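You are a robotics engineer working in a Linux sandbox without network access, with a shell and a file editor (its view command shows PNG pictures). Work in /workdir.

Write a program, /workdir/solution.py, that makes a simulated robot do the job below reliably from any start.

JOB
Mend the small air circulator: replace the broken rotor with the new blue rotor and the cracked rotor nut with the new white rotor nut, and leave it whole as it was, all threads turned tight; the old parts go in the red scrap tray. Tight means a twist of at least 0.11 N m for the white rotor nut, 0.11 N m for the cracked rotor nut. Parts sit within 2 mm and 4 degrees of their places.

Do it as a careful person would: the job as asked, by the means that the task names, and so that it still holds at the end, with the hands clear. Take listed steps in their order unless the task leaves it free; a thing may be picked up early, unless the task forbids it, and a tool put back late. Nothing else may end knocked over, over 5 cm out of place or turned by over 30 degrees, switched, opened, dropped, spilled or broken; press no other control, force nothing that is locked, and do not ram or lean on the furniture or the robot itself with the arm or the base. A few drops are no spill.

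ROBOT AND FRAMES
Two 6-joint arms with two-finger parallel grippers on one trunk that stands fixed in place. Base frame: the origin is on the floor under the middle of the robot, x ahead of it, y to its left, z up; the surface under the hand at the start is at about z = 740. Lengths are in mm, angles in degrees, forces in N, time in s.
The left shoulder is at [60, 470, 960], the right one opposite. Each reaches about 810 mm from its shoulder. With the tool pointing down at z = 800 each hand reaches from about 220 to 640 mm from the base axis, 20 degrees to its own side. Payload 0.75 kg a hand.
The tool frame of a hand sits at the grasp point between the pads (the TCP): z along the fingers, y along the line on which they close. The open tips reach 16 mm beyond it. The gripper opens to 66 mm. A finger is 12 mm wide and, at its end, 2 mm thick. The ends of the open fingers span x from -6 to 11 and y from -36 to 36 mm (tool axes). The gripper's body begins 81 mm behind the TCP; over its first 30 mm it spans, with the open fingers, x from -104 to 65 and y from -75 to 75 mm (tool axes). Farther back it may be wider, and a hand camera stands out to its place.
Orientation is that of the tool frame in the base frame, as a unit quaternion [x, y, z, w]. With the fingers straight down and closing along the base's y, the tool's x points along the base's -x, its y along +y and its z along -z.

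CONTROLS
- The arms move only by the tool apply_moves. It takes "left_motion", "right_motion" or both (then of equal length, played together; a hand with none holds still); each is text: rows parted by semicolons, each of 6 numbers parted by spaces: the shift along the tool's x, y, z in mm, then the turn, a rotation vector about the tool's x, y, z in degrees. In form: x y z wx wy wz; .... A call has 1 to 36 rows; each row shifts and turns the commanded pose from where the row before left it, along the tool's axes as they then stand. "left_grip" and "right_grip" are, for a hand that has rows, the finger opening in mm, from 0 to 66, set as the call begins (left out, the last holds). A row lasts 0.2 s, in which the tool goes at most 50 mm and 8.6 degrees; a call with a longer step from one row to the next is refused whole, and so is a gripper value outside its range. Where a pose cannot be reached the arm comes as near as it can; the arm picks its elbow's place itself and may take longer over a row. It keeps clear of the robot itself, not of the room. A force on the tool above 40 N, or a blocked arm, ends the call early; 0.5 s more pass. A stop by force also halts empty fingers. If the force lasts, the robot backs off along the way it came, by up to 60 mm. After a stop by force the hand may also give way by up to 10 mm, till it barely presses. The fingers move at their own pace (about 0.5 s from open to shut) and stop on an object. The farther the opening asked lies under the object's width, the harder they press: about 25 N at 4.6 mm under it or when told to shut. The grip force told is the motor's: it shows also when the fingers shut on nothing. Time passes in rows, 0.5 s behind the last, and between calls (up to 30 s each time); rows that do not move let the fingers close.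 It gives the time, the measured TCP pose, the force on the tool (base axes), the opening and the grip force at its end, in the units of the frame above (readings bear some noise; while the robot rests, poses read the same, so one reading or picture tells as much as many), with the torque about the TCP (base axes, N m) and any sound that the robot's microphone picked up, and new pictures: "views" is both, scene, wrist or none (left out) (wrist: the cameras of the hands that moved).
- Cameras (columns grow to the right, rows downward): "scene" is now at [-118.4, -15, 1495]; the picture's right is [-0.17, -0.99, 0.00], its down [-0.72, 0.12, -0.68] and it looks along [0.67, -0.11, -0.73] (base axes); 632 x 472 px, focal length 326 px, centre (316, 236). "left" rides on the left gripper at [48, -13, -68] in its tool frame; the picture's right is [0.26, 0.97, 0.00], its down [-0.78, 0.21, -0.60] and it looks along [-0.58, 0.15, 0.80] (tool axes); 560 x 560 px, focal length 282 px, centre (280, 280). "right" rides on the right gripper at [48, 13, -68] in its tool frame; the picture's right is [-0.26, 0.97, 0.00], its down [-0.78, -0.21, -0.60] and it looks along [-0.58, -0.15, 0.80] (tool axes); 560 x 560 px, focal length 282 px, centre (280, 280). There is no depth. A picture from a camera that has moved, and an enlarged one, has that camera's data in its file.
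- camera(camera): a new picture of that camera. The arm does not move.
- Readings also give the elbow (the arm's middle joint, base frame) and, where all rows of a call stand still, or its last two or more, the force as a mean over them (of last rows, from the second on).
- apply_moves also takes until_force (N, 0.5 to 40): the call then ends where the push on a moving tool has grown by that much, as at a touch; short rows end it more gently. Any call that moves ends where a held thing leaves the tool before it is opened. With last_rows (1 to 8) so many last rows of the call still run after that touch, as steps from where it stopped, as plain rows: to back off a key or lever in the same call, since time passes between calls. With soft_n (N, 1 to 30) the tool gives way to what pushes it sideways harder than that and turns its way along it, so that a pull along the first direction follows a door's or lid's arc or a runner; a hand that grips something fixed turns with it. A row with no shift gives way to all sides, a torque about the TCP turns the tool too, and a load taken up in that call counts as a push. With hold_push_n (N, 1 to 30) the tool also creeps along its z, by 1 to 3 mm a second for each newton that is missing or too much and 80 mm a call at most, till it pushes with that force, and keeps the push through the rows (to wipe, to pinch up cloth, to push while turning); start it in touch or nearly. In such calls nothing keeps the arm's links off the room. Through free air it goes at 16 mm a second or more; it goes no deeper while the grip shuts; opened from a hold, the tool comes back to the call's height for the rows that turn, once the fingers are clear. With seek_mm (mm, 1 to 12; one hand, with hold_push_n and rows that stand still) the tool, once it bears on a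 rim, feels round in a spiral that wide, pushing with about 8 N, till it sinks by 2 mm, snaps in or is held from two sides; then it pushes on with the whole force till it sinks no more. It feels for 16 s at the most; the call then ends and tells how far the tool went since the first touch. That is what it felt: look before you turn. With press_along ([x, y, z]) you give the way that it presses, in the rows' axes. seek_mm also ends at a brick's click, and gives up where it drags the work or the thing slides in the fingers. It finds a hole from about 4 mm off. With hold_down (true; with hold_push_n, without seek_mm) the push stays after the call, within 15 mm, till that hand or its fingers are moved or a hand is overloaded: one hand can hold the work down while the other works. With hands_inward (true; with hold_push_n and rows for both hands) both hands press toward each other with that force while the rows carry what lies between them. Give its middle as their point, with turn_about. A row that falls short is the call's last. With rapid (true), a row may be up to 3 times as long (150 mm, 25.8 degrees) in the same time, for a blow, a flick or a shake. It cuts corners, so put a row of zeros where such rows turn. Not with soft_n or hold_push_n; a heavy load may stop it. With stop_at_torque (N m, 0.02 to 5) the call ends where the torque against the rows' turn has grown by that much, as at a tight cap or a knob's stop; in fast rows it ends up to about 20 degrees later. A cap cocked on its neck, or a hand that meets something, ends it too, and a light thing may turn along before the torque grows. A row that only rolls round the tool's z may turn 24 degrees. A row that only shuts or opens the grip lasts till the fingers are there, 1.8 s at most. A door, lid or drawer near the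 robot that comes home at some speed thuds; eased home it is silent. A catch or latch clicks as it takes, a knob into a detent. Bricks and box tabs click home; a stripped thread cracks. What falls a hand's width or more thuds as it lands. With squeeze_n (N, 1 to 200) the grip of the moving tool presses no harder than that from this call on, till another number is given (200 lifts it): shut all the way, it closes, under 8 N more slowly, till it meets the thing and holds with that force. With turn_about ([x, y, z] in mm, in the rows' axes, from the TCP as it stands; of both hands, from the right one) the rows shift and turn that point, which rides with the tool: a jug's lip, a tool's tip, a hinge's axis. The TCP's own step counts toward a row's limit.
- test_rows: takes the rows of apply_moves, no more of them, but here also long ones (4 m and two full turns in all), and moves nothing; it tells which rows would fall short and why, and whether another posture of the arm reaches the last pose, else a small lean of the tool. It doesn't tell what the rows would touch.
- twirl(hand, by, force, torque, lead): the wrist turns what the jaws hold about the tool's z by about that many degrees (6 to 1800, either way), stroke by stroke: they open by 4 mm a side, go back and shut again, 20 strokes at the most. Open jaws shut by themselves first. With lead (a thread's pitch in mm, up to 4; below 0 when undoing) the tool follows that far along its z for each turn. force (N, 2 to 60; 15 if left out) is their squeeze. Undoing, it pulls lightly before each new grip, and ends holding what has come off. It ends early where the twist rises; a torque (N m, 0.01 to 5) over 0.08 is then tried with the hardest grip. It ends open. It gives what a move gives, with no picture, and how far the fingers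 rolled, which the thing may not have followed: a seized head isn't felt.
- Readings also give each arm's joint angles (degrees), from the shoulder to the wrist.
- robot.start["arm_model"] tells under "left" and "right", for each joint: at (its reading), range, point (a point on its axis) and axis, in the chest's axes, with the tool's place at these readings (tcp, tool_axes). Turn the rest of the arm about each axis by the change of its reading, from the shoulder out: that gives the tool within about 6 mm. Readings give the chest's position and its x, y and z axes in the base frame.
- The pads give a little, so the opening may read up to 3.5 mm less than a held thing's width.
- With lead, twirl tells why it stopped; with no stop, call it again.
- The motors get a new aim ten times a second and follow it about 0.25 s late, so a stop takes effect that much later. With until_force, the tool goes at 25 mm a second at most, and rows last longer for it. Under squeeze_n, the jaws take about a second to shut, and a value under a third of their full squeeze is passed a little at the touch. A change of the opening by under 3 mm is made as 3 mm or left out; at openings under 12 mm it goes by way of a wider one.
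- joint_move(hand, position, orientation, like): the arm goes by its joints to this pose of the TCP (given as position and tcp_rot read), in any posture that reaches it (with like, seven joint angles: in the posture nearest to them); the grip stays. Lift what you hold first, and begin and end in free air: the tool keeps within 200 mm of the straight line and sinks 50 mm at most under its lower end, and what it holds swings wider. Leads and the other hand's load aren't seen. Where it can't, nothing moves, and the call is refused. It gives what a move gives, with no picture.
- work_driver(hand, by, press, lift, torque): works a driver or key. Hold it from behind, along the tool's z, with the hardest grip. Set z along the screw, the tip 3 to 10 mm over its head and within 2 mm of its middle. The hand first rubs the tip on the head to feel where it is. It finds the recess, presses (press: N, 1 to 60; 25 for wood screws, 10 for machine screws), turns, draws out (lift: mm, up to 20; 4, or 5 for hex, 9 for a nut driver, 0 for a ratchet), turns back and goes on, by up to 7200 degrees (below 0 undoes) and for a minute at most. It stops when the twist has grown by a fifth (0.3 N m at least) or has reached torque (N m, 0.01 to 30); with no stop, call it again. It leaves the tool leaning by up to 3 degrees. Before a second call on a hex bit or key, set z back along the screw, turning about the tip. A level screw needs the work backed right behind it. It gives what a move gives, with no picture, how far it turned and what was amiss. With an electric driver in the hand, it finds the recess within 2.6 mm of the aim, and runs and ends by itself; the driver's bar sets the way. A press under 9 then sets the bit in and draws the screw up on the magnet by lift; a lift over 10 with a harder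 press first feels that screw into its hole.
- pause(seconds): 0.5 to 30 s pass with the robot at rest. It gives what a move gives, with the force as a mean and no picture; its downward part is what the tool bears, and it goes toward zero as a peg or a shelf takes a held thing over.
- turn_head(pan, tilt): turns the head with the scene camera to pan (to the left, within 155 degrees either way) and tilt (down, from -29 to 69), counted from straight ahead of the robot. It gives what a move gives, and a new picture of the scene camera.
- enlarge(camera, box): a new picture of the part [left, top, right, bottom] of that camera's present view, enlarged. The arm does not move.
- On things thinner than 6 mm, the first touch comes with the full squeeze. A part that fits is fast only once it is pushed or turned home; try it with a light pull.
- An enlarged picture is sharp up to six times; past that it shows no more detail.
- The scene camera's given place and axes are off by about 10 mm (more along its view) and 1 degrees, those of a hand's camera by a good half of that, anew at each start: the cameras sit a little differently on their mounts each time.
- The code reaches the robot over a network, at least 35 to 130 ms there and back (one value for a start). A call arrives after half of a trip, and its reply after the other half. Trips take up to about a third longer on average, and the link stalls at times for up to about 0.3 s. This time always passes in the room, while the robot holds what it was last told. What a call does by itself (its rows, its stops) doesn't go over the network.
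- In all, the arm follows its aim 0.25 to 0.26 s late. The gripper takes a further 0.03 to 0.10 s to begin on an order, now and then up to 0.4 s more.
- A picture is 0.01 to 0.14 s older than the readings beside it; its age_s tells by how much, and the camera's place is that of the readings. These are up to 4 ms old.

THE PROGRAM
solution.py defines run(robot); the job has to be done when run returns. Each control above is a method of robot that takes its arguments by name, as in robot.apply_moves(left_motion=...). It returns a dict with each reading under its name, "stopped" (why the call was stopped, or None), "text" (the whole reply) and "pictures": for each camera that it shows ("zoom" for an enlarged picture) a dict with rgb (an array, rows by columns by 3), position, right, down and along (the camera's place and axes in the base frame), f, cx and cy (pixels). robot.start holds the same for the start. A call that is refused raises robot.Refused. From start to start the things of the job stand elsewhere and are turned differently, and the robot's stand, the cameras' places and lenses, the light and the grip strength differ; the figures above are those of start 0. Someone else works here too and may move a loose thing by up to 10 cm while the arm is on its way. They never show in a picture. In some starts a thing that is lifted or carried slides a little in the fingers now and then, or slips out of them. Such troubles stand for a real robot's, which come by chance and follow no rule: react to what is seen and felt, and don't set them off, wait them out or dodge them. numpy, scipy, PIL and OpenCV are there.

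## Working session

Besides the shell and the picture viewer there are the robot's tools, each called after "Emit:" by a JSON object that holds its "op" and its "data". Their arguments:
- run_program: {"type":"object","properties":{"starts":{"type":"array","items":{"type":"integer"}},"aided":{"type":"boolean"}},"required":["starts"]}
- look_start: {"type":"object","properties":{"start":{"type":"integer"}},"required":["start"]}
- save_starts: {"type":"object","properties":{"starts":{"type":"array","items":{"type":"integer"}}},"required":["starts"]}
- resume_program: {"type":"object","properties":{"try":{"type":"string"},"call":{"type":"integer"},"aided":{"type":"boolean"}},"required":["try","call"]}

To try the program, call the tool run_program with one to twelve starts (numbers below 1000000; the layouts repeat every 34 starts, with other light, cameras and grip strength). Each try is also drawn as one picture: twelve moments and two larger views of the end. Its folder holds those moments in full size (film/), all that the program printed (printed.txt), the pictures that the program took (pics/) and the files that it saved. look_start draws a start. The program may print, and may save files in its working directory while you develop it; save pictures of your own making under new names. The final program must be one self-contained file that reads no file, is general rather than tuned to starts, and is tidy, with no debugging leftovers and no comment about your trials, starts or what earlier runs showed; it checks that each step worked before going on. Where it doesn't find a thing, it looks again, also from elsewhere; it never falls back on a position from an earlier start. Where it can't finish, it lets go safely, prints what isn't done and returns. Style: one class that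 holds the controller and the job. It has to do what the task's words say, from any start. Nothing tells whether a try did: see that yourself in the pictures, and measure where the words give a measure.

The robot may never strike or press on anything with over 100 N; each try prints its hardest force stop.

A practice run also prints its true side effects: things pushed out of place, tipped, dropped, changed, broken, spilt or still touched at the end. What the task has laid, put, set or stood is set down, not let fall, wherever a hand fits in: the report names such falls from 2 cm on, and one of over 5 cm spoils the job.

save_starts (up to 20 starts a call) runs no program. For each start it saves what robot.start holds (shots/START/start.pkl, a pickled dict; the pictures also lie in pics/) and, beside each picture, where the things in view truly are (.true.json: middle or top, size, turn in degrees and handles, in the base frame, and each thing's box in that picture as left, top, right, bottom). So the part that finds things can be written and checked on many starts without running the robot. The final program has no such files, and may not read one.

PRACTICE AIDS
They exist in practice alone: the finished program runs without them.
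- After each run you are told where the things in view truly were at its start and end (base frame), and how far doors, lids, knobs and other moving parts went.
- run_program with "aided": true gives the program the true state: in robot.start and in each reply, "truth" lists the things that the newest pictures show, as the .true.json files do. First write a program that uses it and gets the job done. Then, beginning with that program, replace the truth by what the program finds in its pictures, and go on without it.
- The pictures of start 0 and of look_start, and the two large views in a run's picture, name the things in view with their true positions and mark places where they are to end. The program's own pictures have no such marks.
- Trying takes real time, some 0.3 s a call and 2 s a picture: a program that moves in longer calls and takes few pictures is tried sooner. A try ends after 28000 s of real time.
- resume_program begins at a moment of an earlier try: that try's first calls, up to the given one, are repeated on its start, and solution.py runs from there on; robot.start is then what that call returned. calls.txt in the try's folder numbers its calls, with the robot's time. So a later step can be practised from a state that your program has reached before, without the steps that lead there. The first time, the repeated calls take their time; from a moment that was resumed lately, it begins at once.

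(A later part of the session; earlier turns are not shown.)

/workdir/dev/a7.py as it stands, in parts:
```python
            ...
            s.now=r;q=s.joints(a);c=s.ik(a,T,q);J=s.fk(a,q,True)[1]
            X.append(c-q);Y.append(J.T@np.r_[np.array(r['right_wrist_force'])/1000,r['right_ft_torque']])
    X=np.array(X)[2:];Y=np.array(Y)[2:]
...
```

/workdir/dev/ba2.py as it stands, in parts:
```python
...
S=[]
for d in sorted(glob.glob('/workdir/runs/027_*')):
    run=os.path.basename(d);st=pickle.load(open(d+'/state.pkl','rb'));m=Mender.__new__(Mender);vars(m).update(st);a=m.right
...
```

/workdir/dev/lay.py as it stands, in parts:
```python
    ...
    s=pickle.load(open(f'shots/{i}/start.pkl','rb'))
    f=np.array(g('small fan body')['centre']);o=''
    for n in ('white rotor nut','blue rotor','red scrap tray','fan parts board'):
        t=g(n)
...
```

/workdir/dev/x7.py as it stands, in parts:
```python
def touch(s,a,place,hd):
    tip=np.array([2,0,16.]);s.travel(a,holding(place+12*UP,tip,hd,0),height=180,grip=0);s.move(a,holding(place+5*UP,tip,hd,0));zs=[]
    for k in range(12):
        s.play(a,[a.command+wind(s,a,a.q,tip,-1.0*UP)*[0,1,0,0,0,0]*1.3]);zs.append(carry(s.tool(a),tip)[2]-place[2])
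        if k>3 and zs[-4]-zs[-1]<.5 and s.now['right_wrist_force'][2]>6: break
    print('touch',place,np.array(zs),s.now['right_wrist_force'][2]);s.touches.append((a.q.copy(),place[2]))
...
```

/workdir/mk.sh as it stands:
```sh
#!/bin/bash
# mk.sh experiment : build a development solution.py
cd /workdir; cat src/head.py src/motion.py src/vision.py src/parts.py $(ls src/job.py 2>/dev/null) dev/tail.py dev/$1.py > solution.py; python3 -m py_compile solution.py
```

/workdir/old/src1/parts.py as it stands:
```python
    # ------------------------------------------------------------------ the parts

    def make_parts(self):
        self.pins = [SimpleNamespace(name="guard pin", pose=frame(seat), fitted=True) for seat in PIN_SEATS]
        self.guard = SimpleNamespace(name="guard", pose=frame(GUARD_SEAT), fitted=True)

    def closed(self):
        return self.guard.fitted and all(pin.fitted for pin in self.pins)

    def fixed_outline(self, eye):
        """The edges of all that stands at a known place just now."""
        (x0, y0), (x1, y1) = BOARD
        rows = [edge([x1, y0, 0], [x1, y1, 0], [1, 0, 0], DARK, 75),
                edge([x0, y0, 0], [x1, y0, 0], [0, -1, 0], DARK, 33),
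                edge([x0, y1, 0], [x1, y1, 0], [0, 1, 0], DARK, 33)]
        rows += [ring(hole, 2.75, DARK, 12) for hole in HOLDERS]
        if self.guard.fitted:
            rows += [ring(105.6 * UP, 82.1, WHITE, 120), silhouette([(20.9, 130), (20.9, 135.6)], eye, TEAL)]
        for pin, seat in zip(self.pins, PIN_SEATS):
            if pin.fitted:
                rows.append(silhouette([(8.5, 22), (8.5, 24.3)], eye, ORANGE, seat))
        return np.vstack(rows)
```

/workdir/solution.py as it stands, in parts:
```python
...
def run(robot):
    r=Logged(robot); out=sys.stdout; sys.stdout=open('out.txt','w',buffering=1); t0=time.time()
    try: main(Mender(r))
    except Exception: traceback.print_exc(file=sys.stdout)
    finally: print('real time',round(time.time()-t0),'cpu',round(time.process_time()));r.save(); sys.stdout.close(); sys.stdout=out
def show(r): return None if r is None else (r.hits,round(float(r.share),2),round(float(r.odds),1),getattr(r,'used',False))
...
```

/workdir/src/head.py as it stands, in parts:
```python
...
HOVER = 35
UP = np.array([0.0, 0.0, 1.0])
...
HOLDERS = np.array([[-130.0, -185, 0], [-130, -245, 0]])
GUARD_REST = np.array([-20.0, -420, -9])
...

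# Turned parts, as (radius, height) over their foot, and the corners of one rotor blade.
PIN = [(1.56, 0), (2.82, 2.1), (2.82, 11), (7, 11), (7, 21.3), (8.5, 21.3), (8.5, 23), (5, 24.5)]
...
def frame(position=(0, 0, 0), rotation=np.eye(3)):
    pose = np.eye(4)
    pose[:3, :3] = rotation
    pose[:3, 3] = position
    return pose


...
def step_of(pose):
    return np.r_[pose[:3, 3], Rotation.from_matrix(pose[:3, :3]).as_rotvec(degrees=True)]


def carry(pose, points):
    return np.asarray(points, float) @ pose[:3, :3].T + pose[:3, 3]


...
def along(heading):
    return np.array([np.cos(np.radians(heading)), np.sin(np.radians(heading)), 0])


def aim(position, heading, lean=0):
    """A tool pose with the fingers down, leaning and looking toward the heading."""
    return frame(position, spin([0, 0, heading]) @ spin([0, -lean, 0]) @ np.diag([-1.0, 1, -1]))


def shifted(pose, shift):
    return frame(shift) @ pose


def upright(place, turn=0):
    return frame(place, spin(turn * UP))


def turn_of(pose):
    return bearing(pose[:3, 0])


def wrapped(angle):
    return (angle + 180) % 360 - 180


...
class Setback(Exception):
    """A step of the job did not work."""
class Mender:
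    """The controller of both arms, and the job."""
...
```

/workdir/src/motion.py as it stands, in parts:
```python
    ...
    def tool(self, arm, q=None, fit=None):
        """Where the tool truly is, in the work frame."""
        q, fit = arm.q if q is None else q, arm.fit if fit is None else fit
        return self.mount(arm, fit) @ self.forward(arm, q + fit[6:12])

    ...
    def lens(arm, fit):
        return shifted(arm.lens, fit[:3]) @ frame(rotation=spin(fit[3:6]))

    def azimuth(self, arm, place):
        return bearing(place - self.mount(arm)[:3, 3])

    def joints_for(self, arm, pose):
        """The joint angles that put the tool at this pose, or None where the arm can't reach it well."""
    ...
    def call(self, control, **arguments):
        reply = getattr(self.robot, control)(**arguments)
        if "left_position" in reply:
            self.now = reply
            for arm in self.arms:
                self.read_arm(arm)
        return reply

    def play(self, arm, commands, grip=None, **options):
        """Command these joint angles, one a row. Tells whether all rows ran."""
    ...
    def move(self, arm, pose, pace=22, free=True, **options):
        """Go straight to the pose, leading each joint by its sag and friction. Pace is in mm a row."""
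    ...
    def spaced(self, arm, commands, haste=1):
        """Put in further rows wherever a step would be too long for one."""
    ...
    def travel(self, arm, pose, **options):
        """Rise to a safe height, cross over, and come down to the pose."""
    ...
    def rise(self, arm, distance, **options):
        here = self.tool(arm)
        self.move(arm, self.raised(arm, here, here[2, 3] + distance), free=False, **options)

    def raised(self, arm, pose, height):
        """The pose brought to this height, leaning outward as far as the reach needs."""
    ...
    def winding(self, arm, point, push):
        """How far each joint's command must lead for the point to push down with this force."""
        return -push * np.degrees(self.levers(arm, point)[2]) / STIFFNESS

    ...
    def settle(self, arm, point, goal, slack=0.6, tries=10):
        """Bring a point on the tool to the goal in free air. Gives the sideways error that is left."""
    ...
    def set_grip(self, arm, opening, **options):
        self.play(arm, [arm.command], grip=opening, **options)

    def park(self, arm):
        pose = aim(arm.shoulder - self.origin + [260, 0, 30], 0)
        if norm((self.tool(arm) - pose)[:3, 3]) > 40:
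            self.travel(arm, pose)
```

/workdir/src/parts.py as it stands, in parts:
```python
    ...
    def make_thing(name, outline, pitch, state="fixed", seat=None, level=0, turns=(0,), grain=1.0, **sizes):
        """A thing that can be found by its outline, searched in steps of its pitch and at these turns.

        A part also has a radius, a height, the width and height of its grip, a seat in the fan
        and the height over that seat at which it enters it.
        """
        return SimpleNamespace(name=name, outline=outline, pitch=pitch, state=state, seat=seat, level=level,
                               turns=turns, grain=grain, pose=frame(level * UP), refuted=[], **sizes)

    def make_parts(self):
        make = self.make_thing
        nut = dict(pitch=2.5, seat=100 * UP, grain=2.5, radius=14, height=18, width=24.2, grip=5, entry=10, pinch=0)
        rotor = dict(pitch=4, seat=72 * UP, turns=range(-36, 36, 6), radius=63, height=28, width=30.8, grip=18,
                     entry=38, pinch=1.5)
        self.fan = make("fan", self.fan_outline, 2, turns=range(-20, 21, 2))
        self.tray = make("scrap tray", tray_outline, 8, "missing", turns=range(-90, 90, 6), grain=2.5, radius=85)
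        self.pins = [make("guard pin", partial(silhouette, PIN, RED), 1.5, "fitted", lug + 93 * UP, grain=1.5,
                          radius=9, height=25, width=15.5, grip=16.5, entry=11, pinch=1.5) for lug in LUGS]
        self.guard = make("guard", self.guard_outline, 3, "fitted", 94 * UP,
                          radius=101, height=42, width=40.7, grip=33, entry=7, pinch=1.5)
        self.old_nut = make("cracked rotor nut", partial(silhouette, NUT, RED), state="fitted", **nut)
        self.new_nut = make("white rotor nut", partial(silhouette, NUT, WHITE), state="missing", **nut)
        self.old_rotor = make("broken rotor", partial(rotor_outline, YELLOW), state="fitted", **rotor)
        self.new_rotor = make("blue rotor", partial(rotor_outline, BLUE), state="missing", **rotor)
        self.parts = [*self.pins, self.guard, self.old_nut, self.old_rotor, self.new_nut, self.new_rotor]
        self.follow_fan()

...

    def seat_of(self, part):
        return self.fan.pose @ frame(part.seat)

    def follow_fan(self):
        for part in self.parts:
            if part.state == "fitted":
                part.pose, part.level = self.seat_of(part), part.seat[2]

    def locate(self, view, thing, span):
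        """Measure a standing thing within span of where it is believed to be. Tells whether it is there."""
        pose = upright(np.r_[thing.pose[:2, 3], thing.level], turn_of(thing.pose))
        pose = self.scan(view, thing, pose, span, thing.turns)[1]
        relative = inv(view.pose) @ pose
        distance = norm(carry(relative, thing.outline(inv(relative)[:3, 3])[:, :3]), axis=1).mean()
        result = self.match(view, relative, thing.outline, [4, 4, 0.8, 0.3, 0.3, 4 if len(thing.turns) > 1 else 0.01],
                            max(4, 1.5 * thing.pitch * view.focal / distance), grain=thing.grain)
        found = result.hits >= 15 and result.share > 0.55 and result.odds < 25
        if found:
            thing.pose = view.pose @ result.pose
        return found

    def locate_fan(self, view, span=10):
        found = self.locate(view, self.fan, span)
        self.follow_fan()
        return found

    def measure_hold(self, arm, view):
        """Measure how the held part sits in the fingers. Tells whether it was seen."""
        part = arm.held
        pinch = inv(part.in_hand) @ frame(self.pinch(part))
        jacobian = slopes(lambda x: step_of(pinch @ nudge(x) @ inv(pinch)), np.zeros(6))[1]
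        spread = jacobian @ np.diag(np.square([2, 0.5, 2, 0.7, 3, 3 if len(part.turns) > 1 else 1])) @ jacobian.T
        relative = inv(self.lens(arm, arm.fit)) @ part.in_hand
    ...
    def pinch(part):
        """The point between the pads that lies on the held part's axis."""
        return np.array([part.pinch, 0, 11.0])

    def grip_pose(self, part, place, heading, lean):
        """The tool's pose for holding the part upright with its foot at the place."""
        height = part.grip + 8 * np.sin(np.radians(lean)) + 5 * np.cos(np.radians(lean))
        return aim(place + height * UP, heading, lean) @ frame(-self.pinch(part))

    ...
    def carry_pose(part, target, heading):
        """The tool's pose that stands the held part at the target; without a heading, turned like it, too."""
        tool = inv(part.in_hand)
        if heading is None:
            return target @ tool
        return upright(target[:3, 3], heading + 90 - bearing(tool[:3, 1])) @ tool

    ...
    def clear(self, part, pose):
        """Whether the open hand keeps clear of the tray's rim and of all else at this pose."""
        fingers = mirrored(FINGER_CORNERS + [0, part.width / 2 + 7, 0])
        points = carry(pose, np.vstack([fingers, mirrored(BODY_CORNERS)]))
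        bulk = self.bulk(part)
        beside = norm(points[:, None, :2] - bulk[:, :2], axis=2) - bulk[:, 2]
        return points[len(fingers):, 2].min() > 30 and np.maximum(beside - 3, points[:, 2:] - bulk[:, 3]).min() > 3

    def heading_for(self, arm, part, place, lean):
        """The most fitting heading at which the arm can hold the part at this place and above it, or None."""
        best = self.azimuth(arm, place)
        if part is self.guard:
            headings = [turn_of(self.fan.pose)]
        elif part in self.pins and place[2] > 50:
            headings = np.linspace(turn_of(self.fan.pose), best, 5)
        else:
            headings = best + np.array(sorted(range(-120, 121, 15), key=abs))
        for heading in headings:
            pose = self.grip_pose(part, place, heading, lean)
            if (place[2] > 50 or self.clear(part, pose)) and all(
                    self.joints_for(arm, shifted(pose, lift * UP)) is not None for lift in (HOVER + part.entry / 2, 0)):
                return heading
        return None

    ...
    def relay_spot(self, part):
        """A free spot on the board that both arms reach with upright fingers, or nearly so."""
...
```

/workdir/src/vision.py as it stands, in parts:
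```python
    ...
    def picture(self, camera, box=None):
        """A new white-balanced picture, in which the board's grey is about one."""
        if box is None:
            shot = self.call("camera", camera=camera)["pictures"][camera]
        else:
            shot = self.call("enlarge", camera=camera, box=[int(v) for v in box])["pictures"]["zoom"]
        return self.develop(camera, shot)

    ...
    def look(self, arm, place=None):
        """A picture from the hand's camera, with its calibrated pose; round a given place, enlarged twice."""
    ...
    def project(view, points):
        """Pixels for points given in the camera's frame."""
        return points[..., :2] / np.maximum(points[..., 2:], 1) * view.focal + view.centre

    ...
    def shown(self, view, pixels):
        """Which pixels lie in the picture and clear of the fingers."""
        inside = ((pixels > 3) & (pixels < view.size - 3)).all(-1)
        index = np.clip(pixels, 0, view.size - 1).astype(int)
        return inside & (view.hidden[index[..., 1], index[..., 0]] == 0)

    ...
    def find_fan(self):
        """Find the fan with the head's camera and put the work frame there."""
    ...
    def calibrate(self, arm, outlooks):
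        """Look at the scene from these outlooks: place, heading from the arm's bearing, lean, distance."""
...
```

```bash
cd /workdir; python3 - <<'E'
p=open('/workdir/src/parts.py').read()
p=p.replace("pose=frame(level * UP), refuted=[], **sizes)","pose=frame(level * UP), proud=0, refuted=[], **sizes)")
p=p.replace('''part.pose, part.level = self.seat_of(part), part.seat[2]''','''part.pose, part.level = self.fan.pose @ frame(part.seat + part.proud * UP), part.seat[2] + part.proud''')
p=p.replace('''    def seat_of(self, part):
        return self.fan.pose @ frame(part.seat)
''','''    def seat_of(self, part):
        return carry(self.fan.pose, part.seat)
''')
p=p.replace('''        self.tray = make(''','''        self.holders = [make("pin holder", holder_outline, 1, grain=1.5, radius=16) for _ in HOLDERS]
        for holder, place in zip(self.holders, HOLDERS):
            holder.pose = frame(place)
        self.tray = make(''')
p=p.replace("for lift in (HOVER + part.entry / 2, 0)","for lift in (part.entry + 20, 0)")
p=p.replace('''        if found:
            thing.pose = view.pose @ result.pose
        return found

    def locate_fan(self, view, span=10):
        found = self.locate(view, self.fan, span)
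        self.follow_fan()
        return found

    def measure_hold(self, arm, view):
        """Measure how the held part sits in the fingers. Tells whether it was seen."""
        part = arm.held
''','''        if found:
            thing.pose = view.pose @ result.pose
        if thing is self.fan:
            self.follow_fan()
        return found

    def sight(self, arm, thing, span=10):
        """Take a picture from the hand and locate the thing in it."""
        return self.locate(self.look(arm, thing.pose[:3, 3] + 10 * UP if thing.radius < 20 else None), thing, span)

    def measure_hold(self, arm):
        """Measure how the held part sits in the fingers. Tells whether it was seen."""
        part = arm.held
        view = self.look(arm, carry(self.tool(arm), self.pinch(part)) if part.radius < 20 else None)
''')
p=p.replace("turns=range(-20, 21, 2))","turns=range(-24, 25, 2), radius=101)")
open('/workdir/src/parts.py','w').write(p)
E
cat > src/job.py <<'E'

    # ------------------------------------------------------------------ handling

    def approach(self, arm, part, heading, lean):
        """Look at the part from just above, and bring the open fingers round it."""
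        for _ in range(3):
            place = part.pose[:3, 3]
            pose = self.grip_pose(part, place, heading, lean)
            self.travel(arm, self.raised(arm, pose, pose[2, 3] + HOVER), grip=part.width + 14)
            if part.state == "fitted":
                if not self.sight(arm, self.fan, 14):
                    raise Setback("the fan isn't where it stood")
                if not self.sight(arm, part, 5) and part is not self.old_rotor:
                    raise Setback("the %s isn't seen on the fan" % part.name)
            elif not self.sight(arm, part, 30):
                part.state = "missing"
                part.refuted.append(place[:2])
                raise Setback("the %s isn't where it was seen" % part.name)
            if norm(part.pose[:3, 3] - place) < 10:
                break
        part.refuted.clear()
        pose = self.grip_pose(part, part.pose[:3, 3], heading, lean)
        if not self.move(arm, pose):
            raise Setback("the fingers met something on the way to the %s" % part.name)
        self.settle(arm, self.pinch(part), carry(pose, self.pinch(part)), 1, 3)

    def shut_on(self, arm, part):
        self.set_grip(arm, 0)
        if abs(arm.gap - part.width) > 2.8:
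            self.set_grip(arm, part.width + 14)
            raise Setback("the fingers didn't close on the %s" % part.name)

    def take_over(self, arm, part):
        """Note that the part now rides with the hand, midway between the pads."""
        part.in_hand = inv(self.tool(arm)) @ part.pose
        part.in_hand[1, 3] -= carry(part.in_hand, (part.grip + 5) * UP)[1]
        arm.held, part.state = part, "held"

    def pick(self, arm, part, plan):
        lift = part.entry + 15 if part.state in ("fitted", "stowed") else 15
        self.approach(arm, part, plan.headings[0], plan.lean)
        self.shut_on(arm, part)
        self.take_over(arm, part)
        self.rise(arm, lift)

    def release(self, arm, state, level):
        part, arm.held = arm.held, None
        pose = self.tool(arm) @ part.in_hand
        part.pose, part.level, part.state = upright(np.r_[pose[:2, 3], level], turn_of(pose)), level, state
        self.set_grip(arm, part.width + 14)
        self.follow_fan()
        self.rise(arm, part.height - part.grip + 10)

    def set_down(self, arm, target, heading, state="loose"):
        part = arm.held
        self.travel(arm, shifted(self.carry_pose(part, target, heading), 30 * UP))
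        self.measure_hold(arm)
        self.move(arm, shifted(self.carry_pose(part, target, heading), -0.5 * UP), pace=10, free=False)
        self.release(arm, state, target[2, 3])

    def insert(self, arm, host, seat, heading):
        """Bring the held part into its seat in the host, feeling round for the way in if it is blocked."""
        part = arm.held

        def over(height, offset=0):
            return shifted(self.carry_pose(part, host.pose @ frame(seat), heading), height * UP + offset)

        for attempt, offset in enumerate([0, 0] + [1.5 * along(k * 135) for k in range(8)]):
            if attempt % 3 == 0 or attempt == 1:
                self.travel(arm, over(part.entry + 15))
                if not self.measure_hold(arm):
                    raise Setback("the %s isn't seen in the fingers" % part.name)
                if not self.sight(arm, host, 8):
                    raise Setback("the %s isn't where it stood" % host.name)
            foot, mouth = part.in_hand[:3, 3], carry(host.pose, seat + part.entry * UP) + offset
            self.move(arm, over(part.entry + 4, offset))
            self.settle(arm, foot, mouth + 3 * UP, 0.4)
            for depth in (1, 5):
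                self.creep(arm, foot, mouth - depth * UP)
            if carry(self.tool(arm), foot)[2] < mouth[2] - 2.5:
                self.measure_hold(arm)
                if (self.tool(arm) @ part.in_hand)[2, 3] < mouth[2] - 2:
                    return over
            self.rise(arm, 8)
        raise Setback("the %s doesn't go into its place" % part.name)

    def need(self, arm, part, places, leans=range(0, 51, 5)):
        plan = self.plan(arm, part, places, leans)
        if plan is None:
            raise Setback("the %s hand finds no way to hold the %s" % (arm.name, part.name))
        self.park(self.left if arm is self.right else self.right)
        return plan

    def carry_to(self, arm, part, place):
        """Pick the part up unless it is in the hand. Gives the heading for holding it at the place."""
        if arm.held is not part:
            plan = self.need(arm, part, [part.pose[:3, 3], place])
            self.pick(arm, part, plan)
            part.lean = plan.lean
        return self.need(arm, part, [place], [part.lean]).headings[0]

    def bring_within_reach(self, arm, part, place, leans):
        """Have a part stand where this arm can pick it up for the place, moving it with either arm if need be."""
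        if part.state == "missing":
            self.search(part)
        if arm.held is part and not self.plan(arm, part, [place], [part.lean]):
            carrier = arm
        elif arm.held is part or part.state != "held" and self.plan(arm, part, [part.pose[:3, 3], place], leans):
            return
        else:
            plans = [(plan.lean, k) for k, other in enumerate(self.arms)
                     if (plan := self.plan(other, part, [part.pose[:3, 3]]))]
            carrier = next((other for other in self.arms if other.held is part), None)
            if carrier is None and not plans:
                raise Setback("neither hand can get at the %s" % part.name)
            carrier = carrier or self.arms[min(plans)[1]]
        spot = self.relay_spot(part)
        self.set_down(carrier, frame(spot), self.carry_to(carrier, part, spot))

    # ------------------------------------------------------------------ the nuts

    def sweep(self, nut):
        """The lean, and the first and last heading of the widest stroke that the arm can make on the shaft."""
        arm, place = self.right, self.seat_of(nut)
        middle = self.azimuth(arm, place)
        for lean, half in ((0, 135), (8, 75), (12, 65), (16, 55), (24, 45)):
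            if all(self.joints_for(arm, self.grip_pose(nut, place + 12 * UP, middle + turn, lean)) is not None
                   for turn in (-half, 0, half)):
                return lean, middle - half, middle + half
        raise Setback("the shaft is out of reach")

    def twist(self, nut, start, end, lean, push=0, pace=21, **options):
        """Turn the hand about the nut's axis from one heading to another. Tells whether it got there."""
        arm = self.right
        wound = self.winding(arm, self.pinch(nut), push)
        path = [self.joints_for(arm, self.grip_pose(nut, nut.pose[:3, 3], heading, lean))
                for heading in np.linspace(start, end, int(abs(end - start) / pace) + 2)]
        if any(q is None for q in path):
            raise Setback("the shaft is out of reach")
        commands = [q + arm.sag + wound for q in (path[:1] * 2 if push else []) + path[1:]]
        return self.play(arm, self.spaced(arm, commands, 3), rapid=True, **options)

    def follow_thread(self, nut, turn):
        proud = np.clip(nut.proud + turn / 360 * THREAD_PITCH, 0, THREAD_LENGTH)
        nut.pose, nut.proud = shifted(nut.pose, (proud - nut.proud) * UP), proud

    def wrench(self, nut, turn, push):
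        """Turn the nut a little while pressing the fan down. Gives how far the fan turned along."""
        arm, (lean, first, last) = self.right, self.sweep(nut)
        start = (first + last - turn) / 2
        self.approach(arm, nut, start, lean)
        before = turn_of(self.fan.pose)
        self.shut_on(arm, nut)
        self.twist(nut, start, start + turn, lean, push, pace=4)
        self.set_grip(arm, nut.width + 14)
        self.rise(arm, HOVER)
        if not self.sight(arm, self.fan, 14):
            raise Setback("the fan isn't where it stood")
        return wrapped(turn_of(self.fan.pose) - before)

    def unscrew(self):
        arm, nut = self.right, self.old_nut
        if nut.state != "fitted":
            return
        for push in (10, 16, 22) if nut.proud == 0 else ():
            if self.wrench(nut, 22, push) < 10:
                break
            self.wrench(nut, -22, 0)
        lean, first, last = self.sweep(nut)
        self.approach(arm, nut, first, lean)
        turned = nut.proud / THREAD_PITCH * 360
        while turned < 2 * THREAD_LENGTH / THREAD_PITCH * 360:
            self.shut_on(arm, nut)
            self.twist(nut, first, last, lean)
            self.follow_thread(nut, last - first)
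            turned += last - first
            if turned > (THREAD_LENGTH / THREAD_PITCH + 0.5) * 360:
                height = self.tool(arm)[2, 3]
                self.take_over(arm, nut)
                nut.lean = lean
                self.rise(arm, 9)
                if self.tool(arm)[2, 3] > height + 5:
                    return self.rise(arm, 12)
                arm.held, nut.state = None, "fitted"
                self.twist(nut, last, last, lean)
            self.set_grip(arm, nut.width + 14)
            self.twist(nut, last, first, lean)
        raise Setback("the cracked nut doesn't come off")

    def screw_on(self):
        arm, nut = self.right, self.new_nut
        lean, first, last = self.sweep(nut)
        self.approach(arm, nut, last, lean)
        for _ in range(int(10 * 360 / (last - first))):
            self.shut_on(arm, nut)
            free = self.twist(nut, last, first, lean, push=3 if nut.proud > THREAD_LENGTH - 1.5 else 0,
                              stop_at_torque=0.12)
            self.set_grip(arm, nut.width + 14)
            if not free:
                break
            self.follow_thread(nut, first - last)
            self.twist(nut, first, last, lean)
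        self.rise(arm, HOVER)

    def tighten(self):
        for _ in range(6):
            if self.wrench(self.new_nut, -18, 3) < -3:
                return
        raise Setback("the white nut doesn't get tight")

    # ------------------------------------------------------------------ the steps

    def prepare(self):
        for arm in self.arms:
            self.park(arm)
        if not self.right.views:
            self.find_fan()
            self.calibrate(self.right, RIGHT_OUTLOOKS)
            self.park(self.right)
        if not self.left.views:
            self.calibrate(self.left, LEFT_OUTLOOKS)
        for thing in (self.new_nut, self.new_rotor, self.tray):
            self.search(thing)

    def draw_pin(self, pin, holder):
        arm = self.right
        heading = self.carry_to(arm, pin, holder.pose[:3, 3] + UP)
        self.insert(arm, holder, UP, heading)
        self.creep(arm, pin.in_hand[:3, 3], holder.pose[:3, 3] + 3 * UP)
        self.release(arm, "stowed", 1)

    def lay_guard_aside(self):
        self.carry_to(self.right, self.guard, GUARD_REST)
        self.set_down(self.right, upright(GUARD_REST, turn_of(self.fan.pose)), None)

    def scrap(self, part, offset):
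        arm = self.left
        self.bring_within_reach(arm, part, carry(self.tray.pose, offset), range(0, 36, 5))
        heading = self.carry_to(arm, part, carry(self.tray.pose, offset))
        self.travel(arm, shifted(self.carry_pose(part, self.tray.pose @ frame(offset), heading), 110 * UP))
        if not self.sight(arm, self.tray, 40):
            self.search(self.tray)
            raise Setback("the scrap tray isn't where it was seen")
        self.set_down(arm, self.tray.pose @ frame(offset), heading, "scrapped")

    def fit_rotor(self):
        arm, rotor = self.right, self.new_rotor
        self.bring_within_reach(arm, rotor, self.seat_of(rotor), range(0, 21, 5))
        over = self.insert(arm, self.fan, rotor.seat, self.carry_to(arm, rotor, self.seat_of(rotor)))
        self.move(arm, over(0), pace=6, free=False)
        self.release(arm, "fitted", rotor.seat[2])

    def start_nut(self):
        arm, nut = self.right, self.new_nut
        self.bring_within_reach(arm, nut, self.seat_of(nut), range(0, 21, 5))
        self.insert(arm, self.fan, nut.seat, self.carry_to(arm, nut, self.seat_of(nut)))
        nut.proud = THREAD_LENGTH
        self.release(arm, "fitted", nut.seat[2])

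    def fit_guard(self):
        arm, guard = self.right, self.guard
        self.carry_to(arm, guard, self.seat_of(guard))
        self.insert(arm, self.fan, guard.seat, None)
        self.creep(arm, guard.in_hand[:3, 3], self.seat_of(guard) - 2 * UP)
        self.release(arm, "fitted", guard.seat[2])

    def fit_pin(self, pin):
        arm = self.right
        heading = self.carry_to(arm, pin, self.seat_of(pin))
        self.insert(arm, self.fan, pin.seat, heading)
        self.creep(arm, pin.in_hand[:3, 3], self.seat_of(pin) + 2 * UP)
        self.release(arm, "fitted", pin.seat[2])
        self.press_pin(pin, heading)

    def press_pin(self, pin, heading):
        arm, top = self.right, self.seat_of(pin) + 24.5 * UP
        tip = np.array([3 + min(pin.lean / 2, 5), 0, 16])
        pose = aim(top, heading, pin.lean) @ frame(-tip)
        self.travel(arm, shifted(pose, 16 * UP), grip=0)
        self.move(arm, shifted(pose, 8 * UP))
        for push in (0, 8, 16):
            self.creep(arm, tip, top, push)
        self.rise(arm, 20)

    def steps(self):
        near, far = self.pins
        return [("finding the fan and the parts", self.prepare),
                ("drawing the first guard pin", partial(self.draw_pin, near, self.holders[1])),
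                ("drawing the second guard pin", partial(self.draw_pin, far, self.holders[0])),
                ("lifting off the guard", self.lay_guard_aside),
                ("unscrewing the cracked nut", self.unscrew),
                ("putting the cracked nut in the tray", partial(self.scrap, self.old_nut, [0, 70, 4])),
                ("putting the broken rotor in the tray", partial(self.scrap, self.old_rotor, [0, -40, 4])),
                ("fitting the blue rotor", self.fit_rotor),
                ("setting the white nut on the shaft", self.start_nut),
                ("screwing the white nut down", self.screw_on),
                ("tightening the white nut", self.tighten),
                ("fitting the guard", self.fit_guard),
                ("fitting the second guard pin", partial(self.fit_pin, far)),
                ("fitting the first guard pin", partial(self.fit_pin, near))]
E
python3 - <<'E'
h=open('/workdir/src/head.py').read()
h=h.replace('''# Turned parts,''','''THREAD_PITCH, THREAD_LENGTH = 1.0, 6.1

# Outlooks for calibrating: the place looked at, heading from the arm's bearing, lean, distance.
RIGHT_OUTLOOKS = [(60 * UP, 0, 20, 200), (60 * UP, 70, 20, 150), (60 * UP, -70, 20, 150),
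                  (136 * UP, -70, 5, 55), (136 * UP, 70, 5, 55), (136 * UP, 0, 30, 55),
                  (HOLDERS[1], 0, 5, 55), (HOLDERS[1], 70, 0, 55), (HOLDERS[1], -70, 0, 55)]
LEFT_OUTLOOKS = [(np.array([-60, 100, 60.0]), 0, 20, 200), (60 * UP, 0, 35, 200), (np.array([-60, 100, 60.0]), 40, 15, 150),
                 (136 * UP, 0, 45, 60)]

# Turned parts,''')
open('/workdir/src/head.py','w').write(h)
E
cp dev/tail.py old/tail1.py
cat > dev/tail.py <<'E'

import pickle, sys, time, traceback, os
np.set_printoptions(precision=1,suppress=True,linewidth=200)
class Logged:
    def __init__(self, robot):
        self._r=robot; self.start=robot.start; self.Refused=robot.Refused
        self.log=[('start',{},self._strip(robot.start),None)]; self.tag=None; self.base=0
    def _strip(self,r):
        d=dict(r)
        if d.get('pictures'): d['pictures']={c:{k:v for k,v in p.items() if k!='rgb'} for c,p in d['pictures'].items()}
        return d
    def n(self): return self.base+len(self.log)-1
    def __getattr__(self,n):
        f=getattr(self._r,n)
        def g(**k):
            r=f(**k); self.log.append((n,k,self._strip(r),self.tag))
            if r.get('stopped'): print('  STOP',self.n(),n,r['stopped'][:110])
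            snd=[l for l in r.get('text','').split('\n') if 'sound' in l.lower() or 'heard' in l.lower()]
            if snd: print('  SOUND',self.n(),snd)
            return r
        return g
    def save(self): pickle.dump(self.log,open('log.pkl','wb'))
def things(s): return [s.fan,s.tray,*s.holders,*s.parts]
def dump(s,name='state'):
    T=things(s)
    d=dict(origin=s.origin,greys=s.greys,true0=s.true0,n=s.robot.n(),arms=[{k:v for k,v in vars(a).items() if k!='held'}|{'held':[i for i,t in enumerate(T) if t is a.held]} for a in s.arms],
           things=[{k:v for k,v in vars(t).items() if k in('pose','state','level','proud','refuted','in_hand','lean')} for t in T])
    pickle.dump(d,open(name+'.pkl','wb'));print('== dump',name,'call',s.robot.n(),'t',s.now['t'])
def load(s,f):
    d=pickle.load(open('/workdir/runs/'+f+'.pkl','rb'));T=things(s);s.origin,s.greys,s.true0=d['origin'],d['greys'],d['true0']
    if s.robot: s.robot.base=d['n']
    for t,x in zip(T,d['things']): vars(t).update(x)
    for a,x in zip(s.arms,d['arms']): vars(a).update(x);a.held=T[x['held'][0]] if x['held'] else None
TN={'guard':'front guard','fan':'small fan body','scrap tray':'red scrap tray'}
def truth(s,name,near=None):
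    L=[(np.r_[t['centre'][:2],t['foot_top_z'][0]]-s.true0,t['yaw'],t['tilt']) for t in s.robot.log[-1][2].get('truth',[]) if t['name']==TN.get(name,name) and 'centre' in t]
    if near is not None: L=sorted(L,key=lambda x:norm(x[0]-near))[:1]
    return ' '.join('%s y%d t%d'%(p.round().astype(int).tolist(),y+90,t) for p,y,t in L)
def tr(s,*names):
    s.call('camera',camera='scene');return ' | '.join(n+' '+truth(s,n) for n in names)
def ps(P): return '%s y%.1f t%.1f'%(P[:3,3],turn_of(P),np.degrees(np.arccos(min(1,P[2,2]))))
def st(s,a,p=np.zeros(3)):
    return '%d pt %s lag %s F %s Mz %.2f gap %.1f'%(s.robot.n(),carry(s.tool(a),p),a.command-a.q-a.sag,np.array(s.now[a.name+'_wrist_force']),s.now[a.name+'_ft_torque'][2],a.gap)
def spy(s,verbose=True):
    last={};M=Mender
    def match(view,relative,shape,*a,**k):
        r=M.match(s,view,relative,shape,*a,**k);last.update(r=r,view=view,shape=shape);return r
    def show():
        r=last['r'];return 'h%d s%.2f o%.0f'%(r.hits,r.share,r.odds)
    def save(tag):
        v,r=last['view'],last['r'];im=np.clip(v.image*s.greys[v.camera],0,255)[...,::-1].astype(np.uint8).copy()
        for u in s.project(v,carry(r.pose,last['shape'](inv(r.pose)[:3,3])[:,:3])):
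            if abs(u).max()<2000: cv2.circle(im,(int(u[0]),int(u[1])),1,(0,255,0) if s.shown(v,u) else (0,0,255),-1)
        cv2.imwrite('o_%03d_%s.jpg'%(s.robot.n(),tag.replace(' ','_')),im)
        raw=np.clip(v.image*s.greys[v.camera],0,255)[...,::-1].round().astype(np.uint8)
        pickle.dump(dict(view={k:x for k,x in vars(v).items() if k not in('image','hidden')},png=cv2.imencode('.png',raw)[1],hid=cv2.imencode('.png',v.hidden)[1],grey=s.greys[v.camera],tag=tag,pose=r.pose,before=last.get('before')),open('o_%03d.pkl'%s.robot.n(),'wb'))
    def locate(view,thing,span):
        last['before']=dict(pose=thing.pose,level=thing.level,span=span,states=[p.state for p in s.parts])
        ok=M.locate(s,view,thing,span);save(thing.name)
        print('  ',s.robot.n(),'loc' if ok else 'NOLOC',thing.name,show(),ps(view.pose@last['r'].pose),'T',truth(s,thing.name,thing.pose[:3,3]));return ok
    def measure_hold(arm):
        p=arm.held;b=p.in_hand;last['before']=dict(in_hand=b,lens=s.lens(arm,arm.fit),states=[p.state for p in s.parts]);ok=M.measure_hold(s,arm);save('held '+p.name)
        print('  ',s.robot.n(),'hold' if ok else 'NOHOLD',p.name,show(),'d',step_of(p.in_hand@inv(b))[3:],p.in_hand[:3,3]-b[:3,3],ps(s.tool(arm)@p.in_hand),'T',truth(s,p.name,(s.tool(arm)@p.in_hand)[:3,3]));return ok
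    def sight_scene(arm,view):
        last['before']=None;ok=M.sight_scene(s,arm,view);save('cal');print('  ',s.robot.n(),'cal' if ok else 'NOCAL',show(),end=';');return ok
    def search(t):
        M.search(s,t);print('   search',t.name,ps(t.pose),'T',truth(s,t.name))
    def plan(arm,part,places,leans=range(0,51,5)):
        return M.plan(s,arm,part,places,leans)
    def approach(arm,part,heading,lean):
        print('  ',s.robot.n(),'approach',arm.name,part.name,'hd %.0f lean %d'%(heading,lean));M.approach(s,arm,part,heading,lean)
    def shut_on(arm,part):
        try: M.shut_on(s,arm,part)
        finally:
            if part.state!='fitted' or 'nut' not in part.name or VERBOSE: print('   shut',st(s,arm,s.pinch(part)))
    def creep(arm,point,goal,push=0):
        r=M.creep(s,arm,point,goal,push)
        if sys._getframe(1).f_code.co_name!='settle': print('  ',s.robot.n(),'creep',goal,push,'err',carry(s.tool(arm),point)-goal,'Fz',s.now[arm.name+'_wrist_force'][2])
        return r
    def twist(nut,start,end,lean,push=0,pace=21,**o):
        r=M.twist(s,nut,start,end,lean,push,pace,**o)
        if s.right.gap<30: print('   twist %.0f'%(end-start),push,'proud %.1f'%nut.proud,st(s,s.right,s.pinch(nut)),tr(s,nut.name,'fan') if VERBOSE else '')
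        return r
    for f in (match,locate,measure_hold,sight_scene,search,approach,shut_on,creep,twist): setattr(s,f.__name__,f)
VERBOSE=False
def go(s,first=0,last=99):
    for k,(name,step) in list(enumerate(s.steps()))[first:last]:
        print('##',k,name);step();dump(s,'s%02d'%(k+1))
def run(robot):
    r=Logged(robot); out=sys.stdout; sys.stdout=open('out.txt','w',buffering=1); t0=time.time()
    try:
        s=Mender(r);spy(s);s.true0=np.array([[*t['centre'][:2],749] for t in s.now.get('truth',[]) if t['name']=='small fan body']+[[0,0,749]])[0]
        main(s)
    except Exception: traceback.print_exc(file=sys.stdout)
    finally: print('real time',round(time.time()-t0),'cpu',round(time.process_time()));r.save(); sys.stdout.close(); sys.stdout=out
E
cat > dev/y1.py <<'E'
VERBOSE=True
def main(s):
    go(s,0,4)
E
./mk.sh y1
```

```text
(no output)
```

Emit:
{"op": "run_program", "data": {"starts": [0], "aided": true}}

```text
start 0: the program ran to its end; ended at 121 s after 54 calls; force stops 0; side effects: sf body was pushed out of place; picture: runs/029_start0/film.png
truly, at the start (base frame, mm): blue rotor middle [520.0, -61.0, 763.0], turned -90.0 degrees; front guard middle [470.0, -235.0, 864.0], turned -90.0 degrees; white rotor nut middle [326.0, -233.0, 758.0], turned 18.0 degrees; guard pin middle [470.0, -143.0, 854.0], turned -90.0 degrees; guard pin middle [470.0, -327.0, 854.0], turned -90.0 degrees; broken rotor middle [463.0, -238.0, 835.0], turned -90.0 degrees; cracked rotor nut middle [470.0, -235.0, 858.0], turned -90.0 degrees; red scrap tray top [450.0, 119.0, 753.0], turned -90.0 degrees; small fan body middle [470.0, -235.0, 804.0], turned -90.0 degrees; red scrap tray middle [450.0, 119.0, 760.0], turned -90.0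 degrees; fan parts board middle [450.0, -170.0, 750.0], turned -90.0 degrees
truly, at the end (base frame, mm): blue rotor middle [520.0, -61.0, 763.0], turned -90.0 degrees; front guard middle [413.0, -381.0, 870.0], turned -109.0 degrees; white rotor nut middle [326.0, -233.0, 758.0], turned 18.0 degrees; guard pin middle [441.0, -294.0, 851.0], turned -109.0 degrees; guard pin middle [383.0, -468.0, 868.0], turned -97.0 degrees; broken rotor middle [403.0, -383.0, 841.0], turned -111.0 degrees; cracked rotor nut middle [413.0, -381.0, 864.0], turned -109.0 degrees; red scrap tray top [450.0, 119.0, 753.0], turned -90.0 degrees; small fan body middle [408.0, -384.0, 810.0], turned -109.0 degrees; fan parts board middle [450.0, -170.0, 750.0], turned -90.0 degrees; red scrap tray middle [450.0, 119.0, 760.0], turned -90.0 degrees
```

```bash
cd /workdir; cat runs/029_start0/out.txt
```

```text
## 0 finding the fan and the parts
   8 cal h184 s0.87 o0;   10 cal h185 s0.81 o1;   13 cal h318 s0.91 o1;   15 cal h90 s0.89 o2;   18 cal h82 s1.00 o1;   20 NOCAL h53 s0.50 o1;   23 cal h89 s1.00 o1;   27 cal h128 s0.98 o1;   31 cal h90 s1.00 o0;   35 cal h192 s0.86 o1;   37 cal h318 s0.89 o0;   39 cal h69 s0.73 o2;   41 NOCAL h62 s0.40 o2;   search white rotor nut [-137.5   -2.5    0. ] y0.0 t0.0 T [-144, 2, 0] y108 t0
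   search blue rotor [ 50. 170.   0.] y-24.0 t0.0 T [50, 174, 0] y0 t0
   search scrap tray [-28. 342.   0.] y-90.0 t0.0 T [-20, 354, 0] y0 t0
== dump s01 call 45 t 103.0
## 1 drawing the first guard pin
   45 approach right guard pin hd 0 lean 0
   48 loc fan h39 s1.00 o0 [-0.1  0.1 -0.3] y0.1 t0.0 T [0, 0, 0] y0 t0
   49 loc guard pin h40 s1.00 o0 [  0.  -91.9  92.8] y0.1 t0.0 T [0, -92, 93] y0 t0
   shut 51 pt [  0.5 -92.1 113.4] lag [-0.1  0.4  0.6 -0.3 -0.2 -0.3] F [0.8 0.9 4.6] Mz -0.06 gap 15.6
  STOP 54 apply_moves stopped in row 9 (right hand): the held thing left the tool; the commanded pose is now the measured one
Traceback (most recent call last):
  File "solution.py", line 1310, in run
    main(s)
    ~~~~^^^
  File "solution.py", line 1315, in main
    go(s,0,4)
    ~~^^^^^^^
  File "solution.py", line 1305, in go
    print('##',k,name);step();dump(s,'s%02d'%(k+1))
                       ~~~~^^
  File "solution.py", line 1145, in draw_pin
    self.insert(arm, holder, UP, heading)
    ~~~~~~~~~~~^^^^^^^^^^^^^^^^^^^^^^^^^^
  File "solution.py", line 987, in insert
    self.travel(arm, over(part.entry + 15))
    ~~~~~~~~~~~^^^^^^^^^^^^^^^^^^^^^^^^^^^^
  File "solution.py", line 391, in travel
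    if not all(self.move(arm, stop, **options) for stop in stops):
           ~~~^^^^^^^^^^^^^^^^^^^^^^^^^^^^^^^^^^^^^^^^^^^^^^^^^^^
  File "solution.py", line 391, in <genexpr>
    if not all(self.move(arm, stop, **options) for stop in stops):
               ~~~~~~~~~^^^^^^^^^^^^^^^^^^^^^^
  File "solution.py", line 356, in move
    return self.follow(arm, path, free, **options)
           ~~~~~~~~~~~^^^^^^^^^^^^^^^^^^^^^^^^^^^^
  File "solution.py", line 365, in follow
    if not self.play(arm, self.spaced(arm, commands, 3 if options.get("rapid") else 1), **options):
           ~~~~~~~~~^^^^^^^^^^^^^^^^^^^^^^^^^^^^^^^^^^^^^^^^^^^^^^^^^^^^^^^^^^^^^^^^^^^^^^^^^^^^^^
  File "solution.py", line 330, in play
    raise Setback("the %s slipped out of the fingers" % part.name)
<run_path>.Setback: the guard pin slipped out of the fingers
real time 110 cpu 7
```

```bash
cd /workdir; tail -8 runs/029_start0/calls.txt | cut -c1-250; python3 - <<'E'
import pickle
L=pickle.load(open('runs/029_start0/log.pkl','rb'))
for n,k,r,_ in L[-5:]:
    print(n,r.get('right_position'),r.get('right_wrist_force'),r.get('right_finger_gap'),[(t['name'][:9],t['centre'],t['tilt']) for t in r.get('truth',[]) if t['name'] in('small fan body','guard pin')])
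E
ls runs | head -40 | tr '\n' ' '; grep -h '^T' runs/01[4-6]_start*/out.txt | cut -c1-200
```

```text
47 111.8 s apply_moves
48 112.0 s camera
49 112.2 s enlarge
50 113.9 s apply_moves
51 114.9 s apply_moves
52 116.3 s apply_moves
53 118.2 s apply_moves
54 121.0 s apply_moves
apply_moves [472.1, -327.6, 873.2] [0.6, 0.4, 1.6] 30.0 [('guard pin', [470.0, -143.0, 854.0], 0), ('guard pin', [470.0, -327.0, 854.0], 0), ('small fan', [470.0, -235.0, 804.0], 0)]
apply_moves [472.1, -327.7, 872.8] [0.8, 0.9, 4.6] 15.6 [('guard pin', [470.0, -143.0, 854.0], 0), ('guard pin', [470.0, -327.0, 854.0], 0), ('small fan', [470.0, -235.0, 804.0], 0)]
apply_moves [467.7, -324.6, 886.0] [0.8, 2.4, -11.1] 15.6 [('guard pin', [472.0, -141.0, 851.0], 5), ('guard pin', [465.0, -325.0, 867.0], 4), ('small fan', [468.0, -237.0, 809.0], 5)]
apply_moves [463.8, -322.2, 928.6] [0.8, 3.0, -11.3] 15.8 [('guard pin', [475.0, -158.0, 833.0], 24), ('guard pin', [461.0, -325.0, 908.0], 23), ('small fan', [465.0, -262.0, 824.0], 24)]
apply_moves [359.1, -460.3, 942.4] [1.3, 0.4, 0.4] 0.0 [('guard pin', [445.0, -301.0, 856.0], 6), ('guard pin', [385.0, -475.0, 864.0], 6), ('small fan', [410.0, -388.0, 810.0], 6)]
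003_start0 004_start0 005_start0 005_start1 005_start3 005_start5 006_start0 006_start3 007_start0 008_start0 009_start0 010_start0 010_start3 011_start0 012_start0 013_start0 014_start1 014_start13 014_start35 014_start6 014_start69 015_start10 015_start12 015_start2 015_start32 015_start34 015_start4 015_start5 015_start68 015_start8 015_start9 016_start103 016_start137 016_start15 016_start19 016_start25 016_start29 016_start40 016_start47 016_start49 T [([-1.0, 92.0, 105.0], -89.0, 0), ([7.0, -90.0, 132.0], -89.0, 1)] | [([1.0, 0.0, 55.0], -89.0, 0)]
T [([-1.0, 92.0, 105.0], -88.0, 0), ([11.0, -89.0, 130.0], -89.0, 4)] | [([2.0, 0.0, 55.0], -88.0, 0)]
T [([0.0, 92.0, 105.0], -89.0, 0), ([7.0, -92.0, 131.0], -90.0, 1)] | [([1.0, 0.0, 55.0], -89.0, 0)]
T [([0.0, 92.0, 105.0], -90.0, 0), ([5.0, -90.0, 128.0], -89.0, 3)] | [([0.0, 0.0, 55.0], -90.0, 0)]
T [([0.0, 92.0, 105.0], -89.0, 0), ([6.0, -93.0, 130.0], -90.0, 2)] | [([1.0, 0.0, 55.0], -89.0, 0)]
T [([-4.0, 94.0, 100.0], -88.0, 8), ([3.0, -88.0, 126.0], -89.0, 7)] | [([1.0, -4.0, 63.0], -88.0, 8)]
T [([-1.0, 92.0, 105.0], -89.0, 0), ([9.0, -91.0, 124.0], -88.0, 3)] | [([2.0, 0.0, 55.0], -89.0, 0)]
T [([-3.0, 94.0, 100.0], -88.0, 8), ([5.0, -88.0, 126.0], -89.0, 7)] | [([2.0, -4.0, 63.0], -88.0, 8)]
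T [([-1.0, 89.0, 105.0], -88.0, 0), ([10.0, -91.0, 128.0], -89.0, 5)] | [([2.0, -3.0, 55.0], -88.0, 0)]
T [([0.0, 92.0, 105.0], -90.0, 0), ([6.0, -90.0, 128.0], -89.0, 2)] | [([0.0, 0.0, 55.0], -90.0, 0)]
T [([0.0, 92.0, 105.0], -90.0, 0), ([4.0, -89.0, 125.0], -90.0, 3)] | [([0.0, 0.0, 55.0], -90.0, 0)]
T [([0.0, 92.0, 105.0], -90.0, 0), ([4.0, -91.0, 118.0], -90.0, 2)] | [([0.0, 0.0, 55.0], -90.0, 0)]
T [([0.0, 92.0, 105.0], -90.0, 0), ([4.0, -90.0, 121.0], -89.0, 2)] | [([0.0, 0.0, 55.0], -90.0, 0)]
T [([0.0, 92.0, 105.0], -90.0, 0), ([4.0, -90.0, 120.0], -89.0, 2)] | [([0.0, 0.0, 55.0], -90.0, 0)]
T [([0.0, 92.0, 105.0], -90.0, 0), ([4.0, -90.0, 120.0], -89.0, 2)] | [([0.0, 0.0, 55.0], -90.0, 0)]
T [([0.0, 92.0, 105.0], -90.0, 0), ([2.0, -91.0, 117.0], -89.0, 3)] | [([0.0, 0.0, 55.0], -90.0, 0)]
T [([0.0, 92.0, 105.0], -90.0, 0), ([3.0, -90.0, 116.0], -89.0, 4)] | [([0.0, 0.0, 55.0], -90.0, 0)]
T [([0.0, 92.0, 105.0], -90.0, 0), ([2.0, -92.0, 119.0], -89.0, 1)] | [([0.0, 0.0, 55.0], -90.0, 0)]
T [([0.0, 92.0, 105.0], -90.0, 0), ([1.0, -92.0, 109.0], -89.0, 2)] | [([0.0, 0.0, 55.0], -90.0, 0)]
T [([0.0, 92.0, 105.0], -90.0, 0), ([3.0, -90.0, 120.0], -89.0, 2)] | [([0.0, 0.0, 55.0], -90.0, 0)]
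T [([0.0, 92.0, 105.0], -90.0, 0), ([3.0, -91.0, 118.0], -89.0, 7)] | [([0.0, 0.0, 55.0], -90.0, 0)]
T [([0.0, 92.0, 105.0], -90.0, 0), ([3.0, -90.0, 119.0], -90.0, 3)] | [([0.0, 0.0, 55.0], -90.0, 0)]
```

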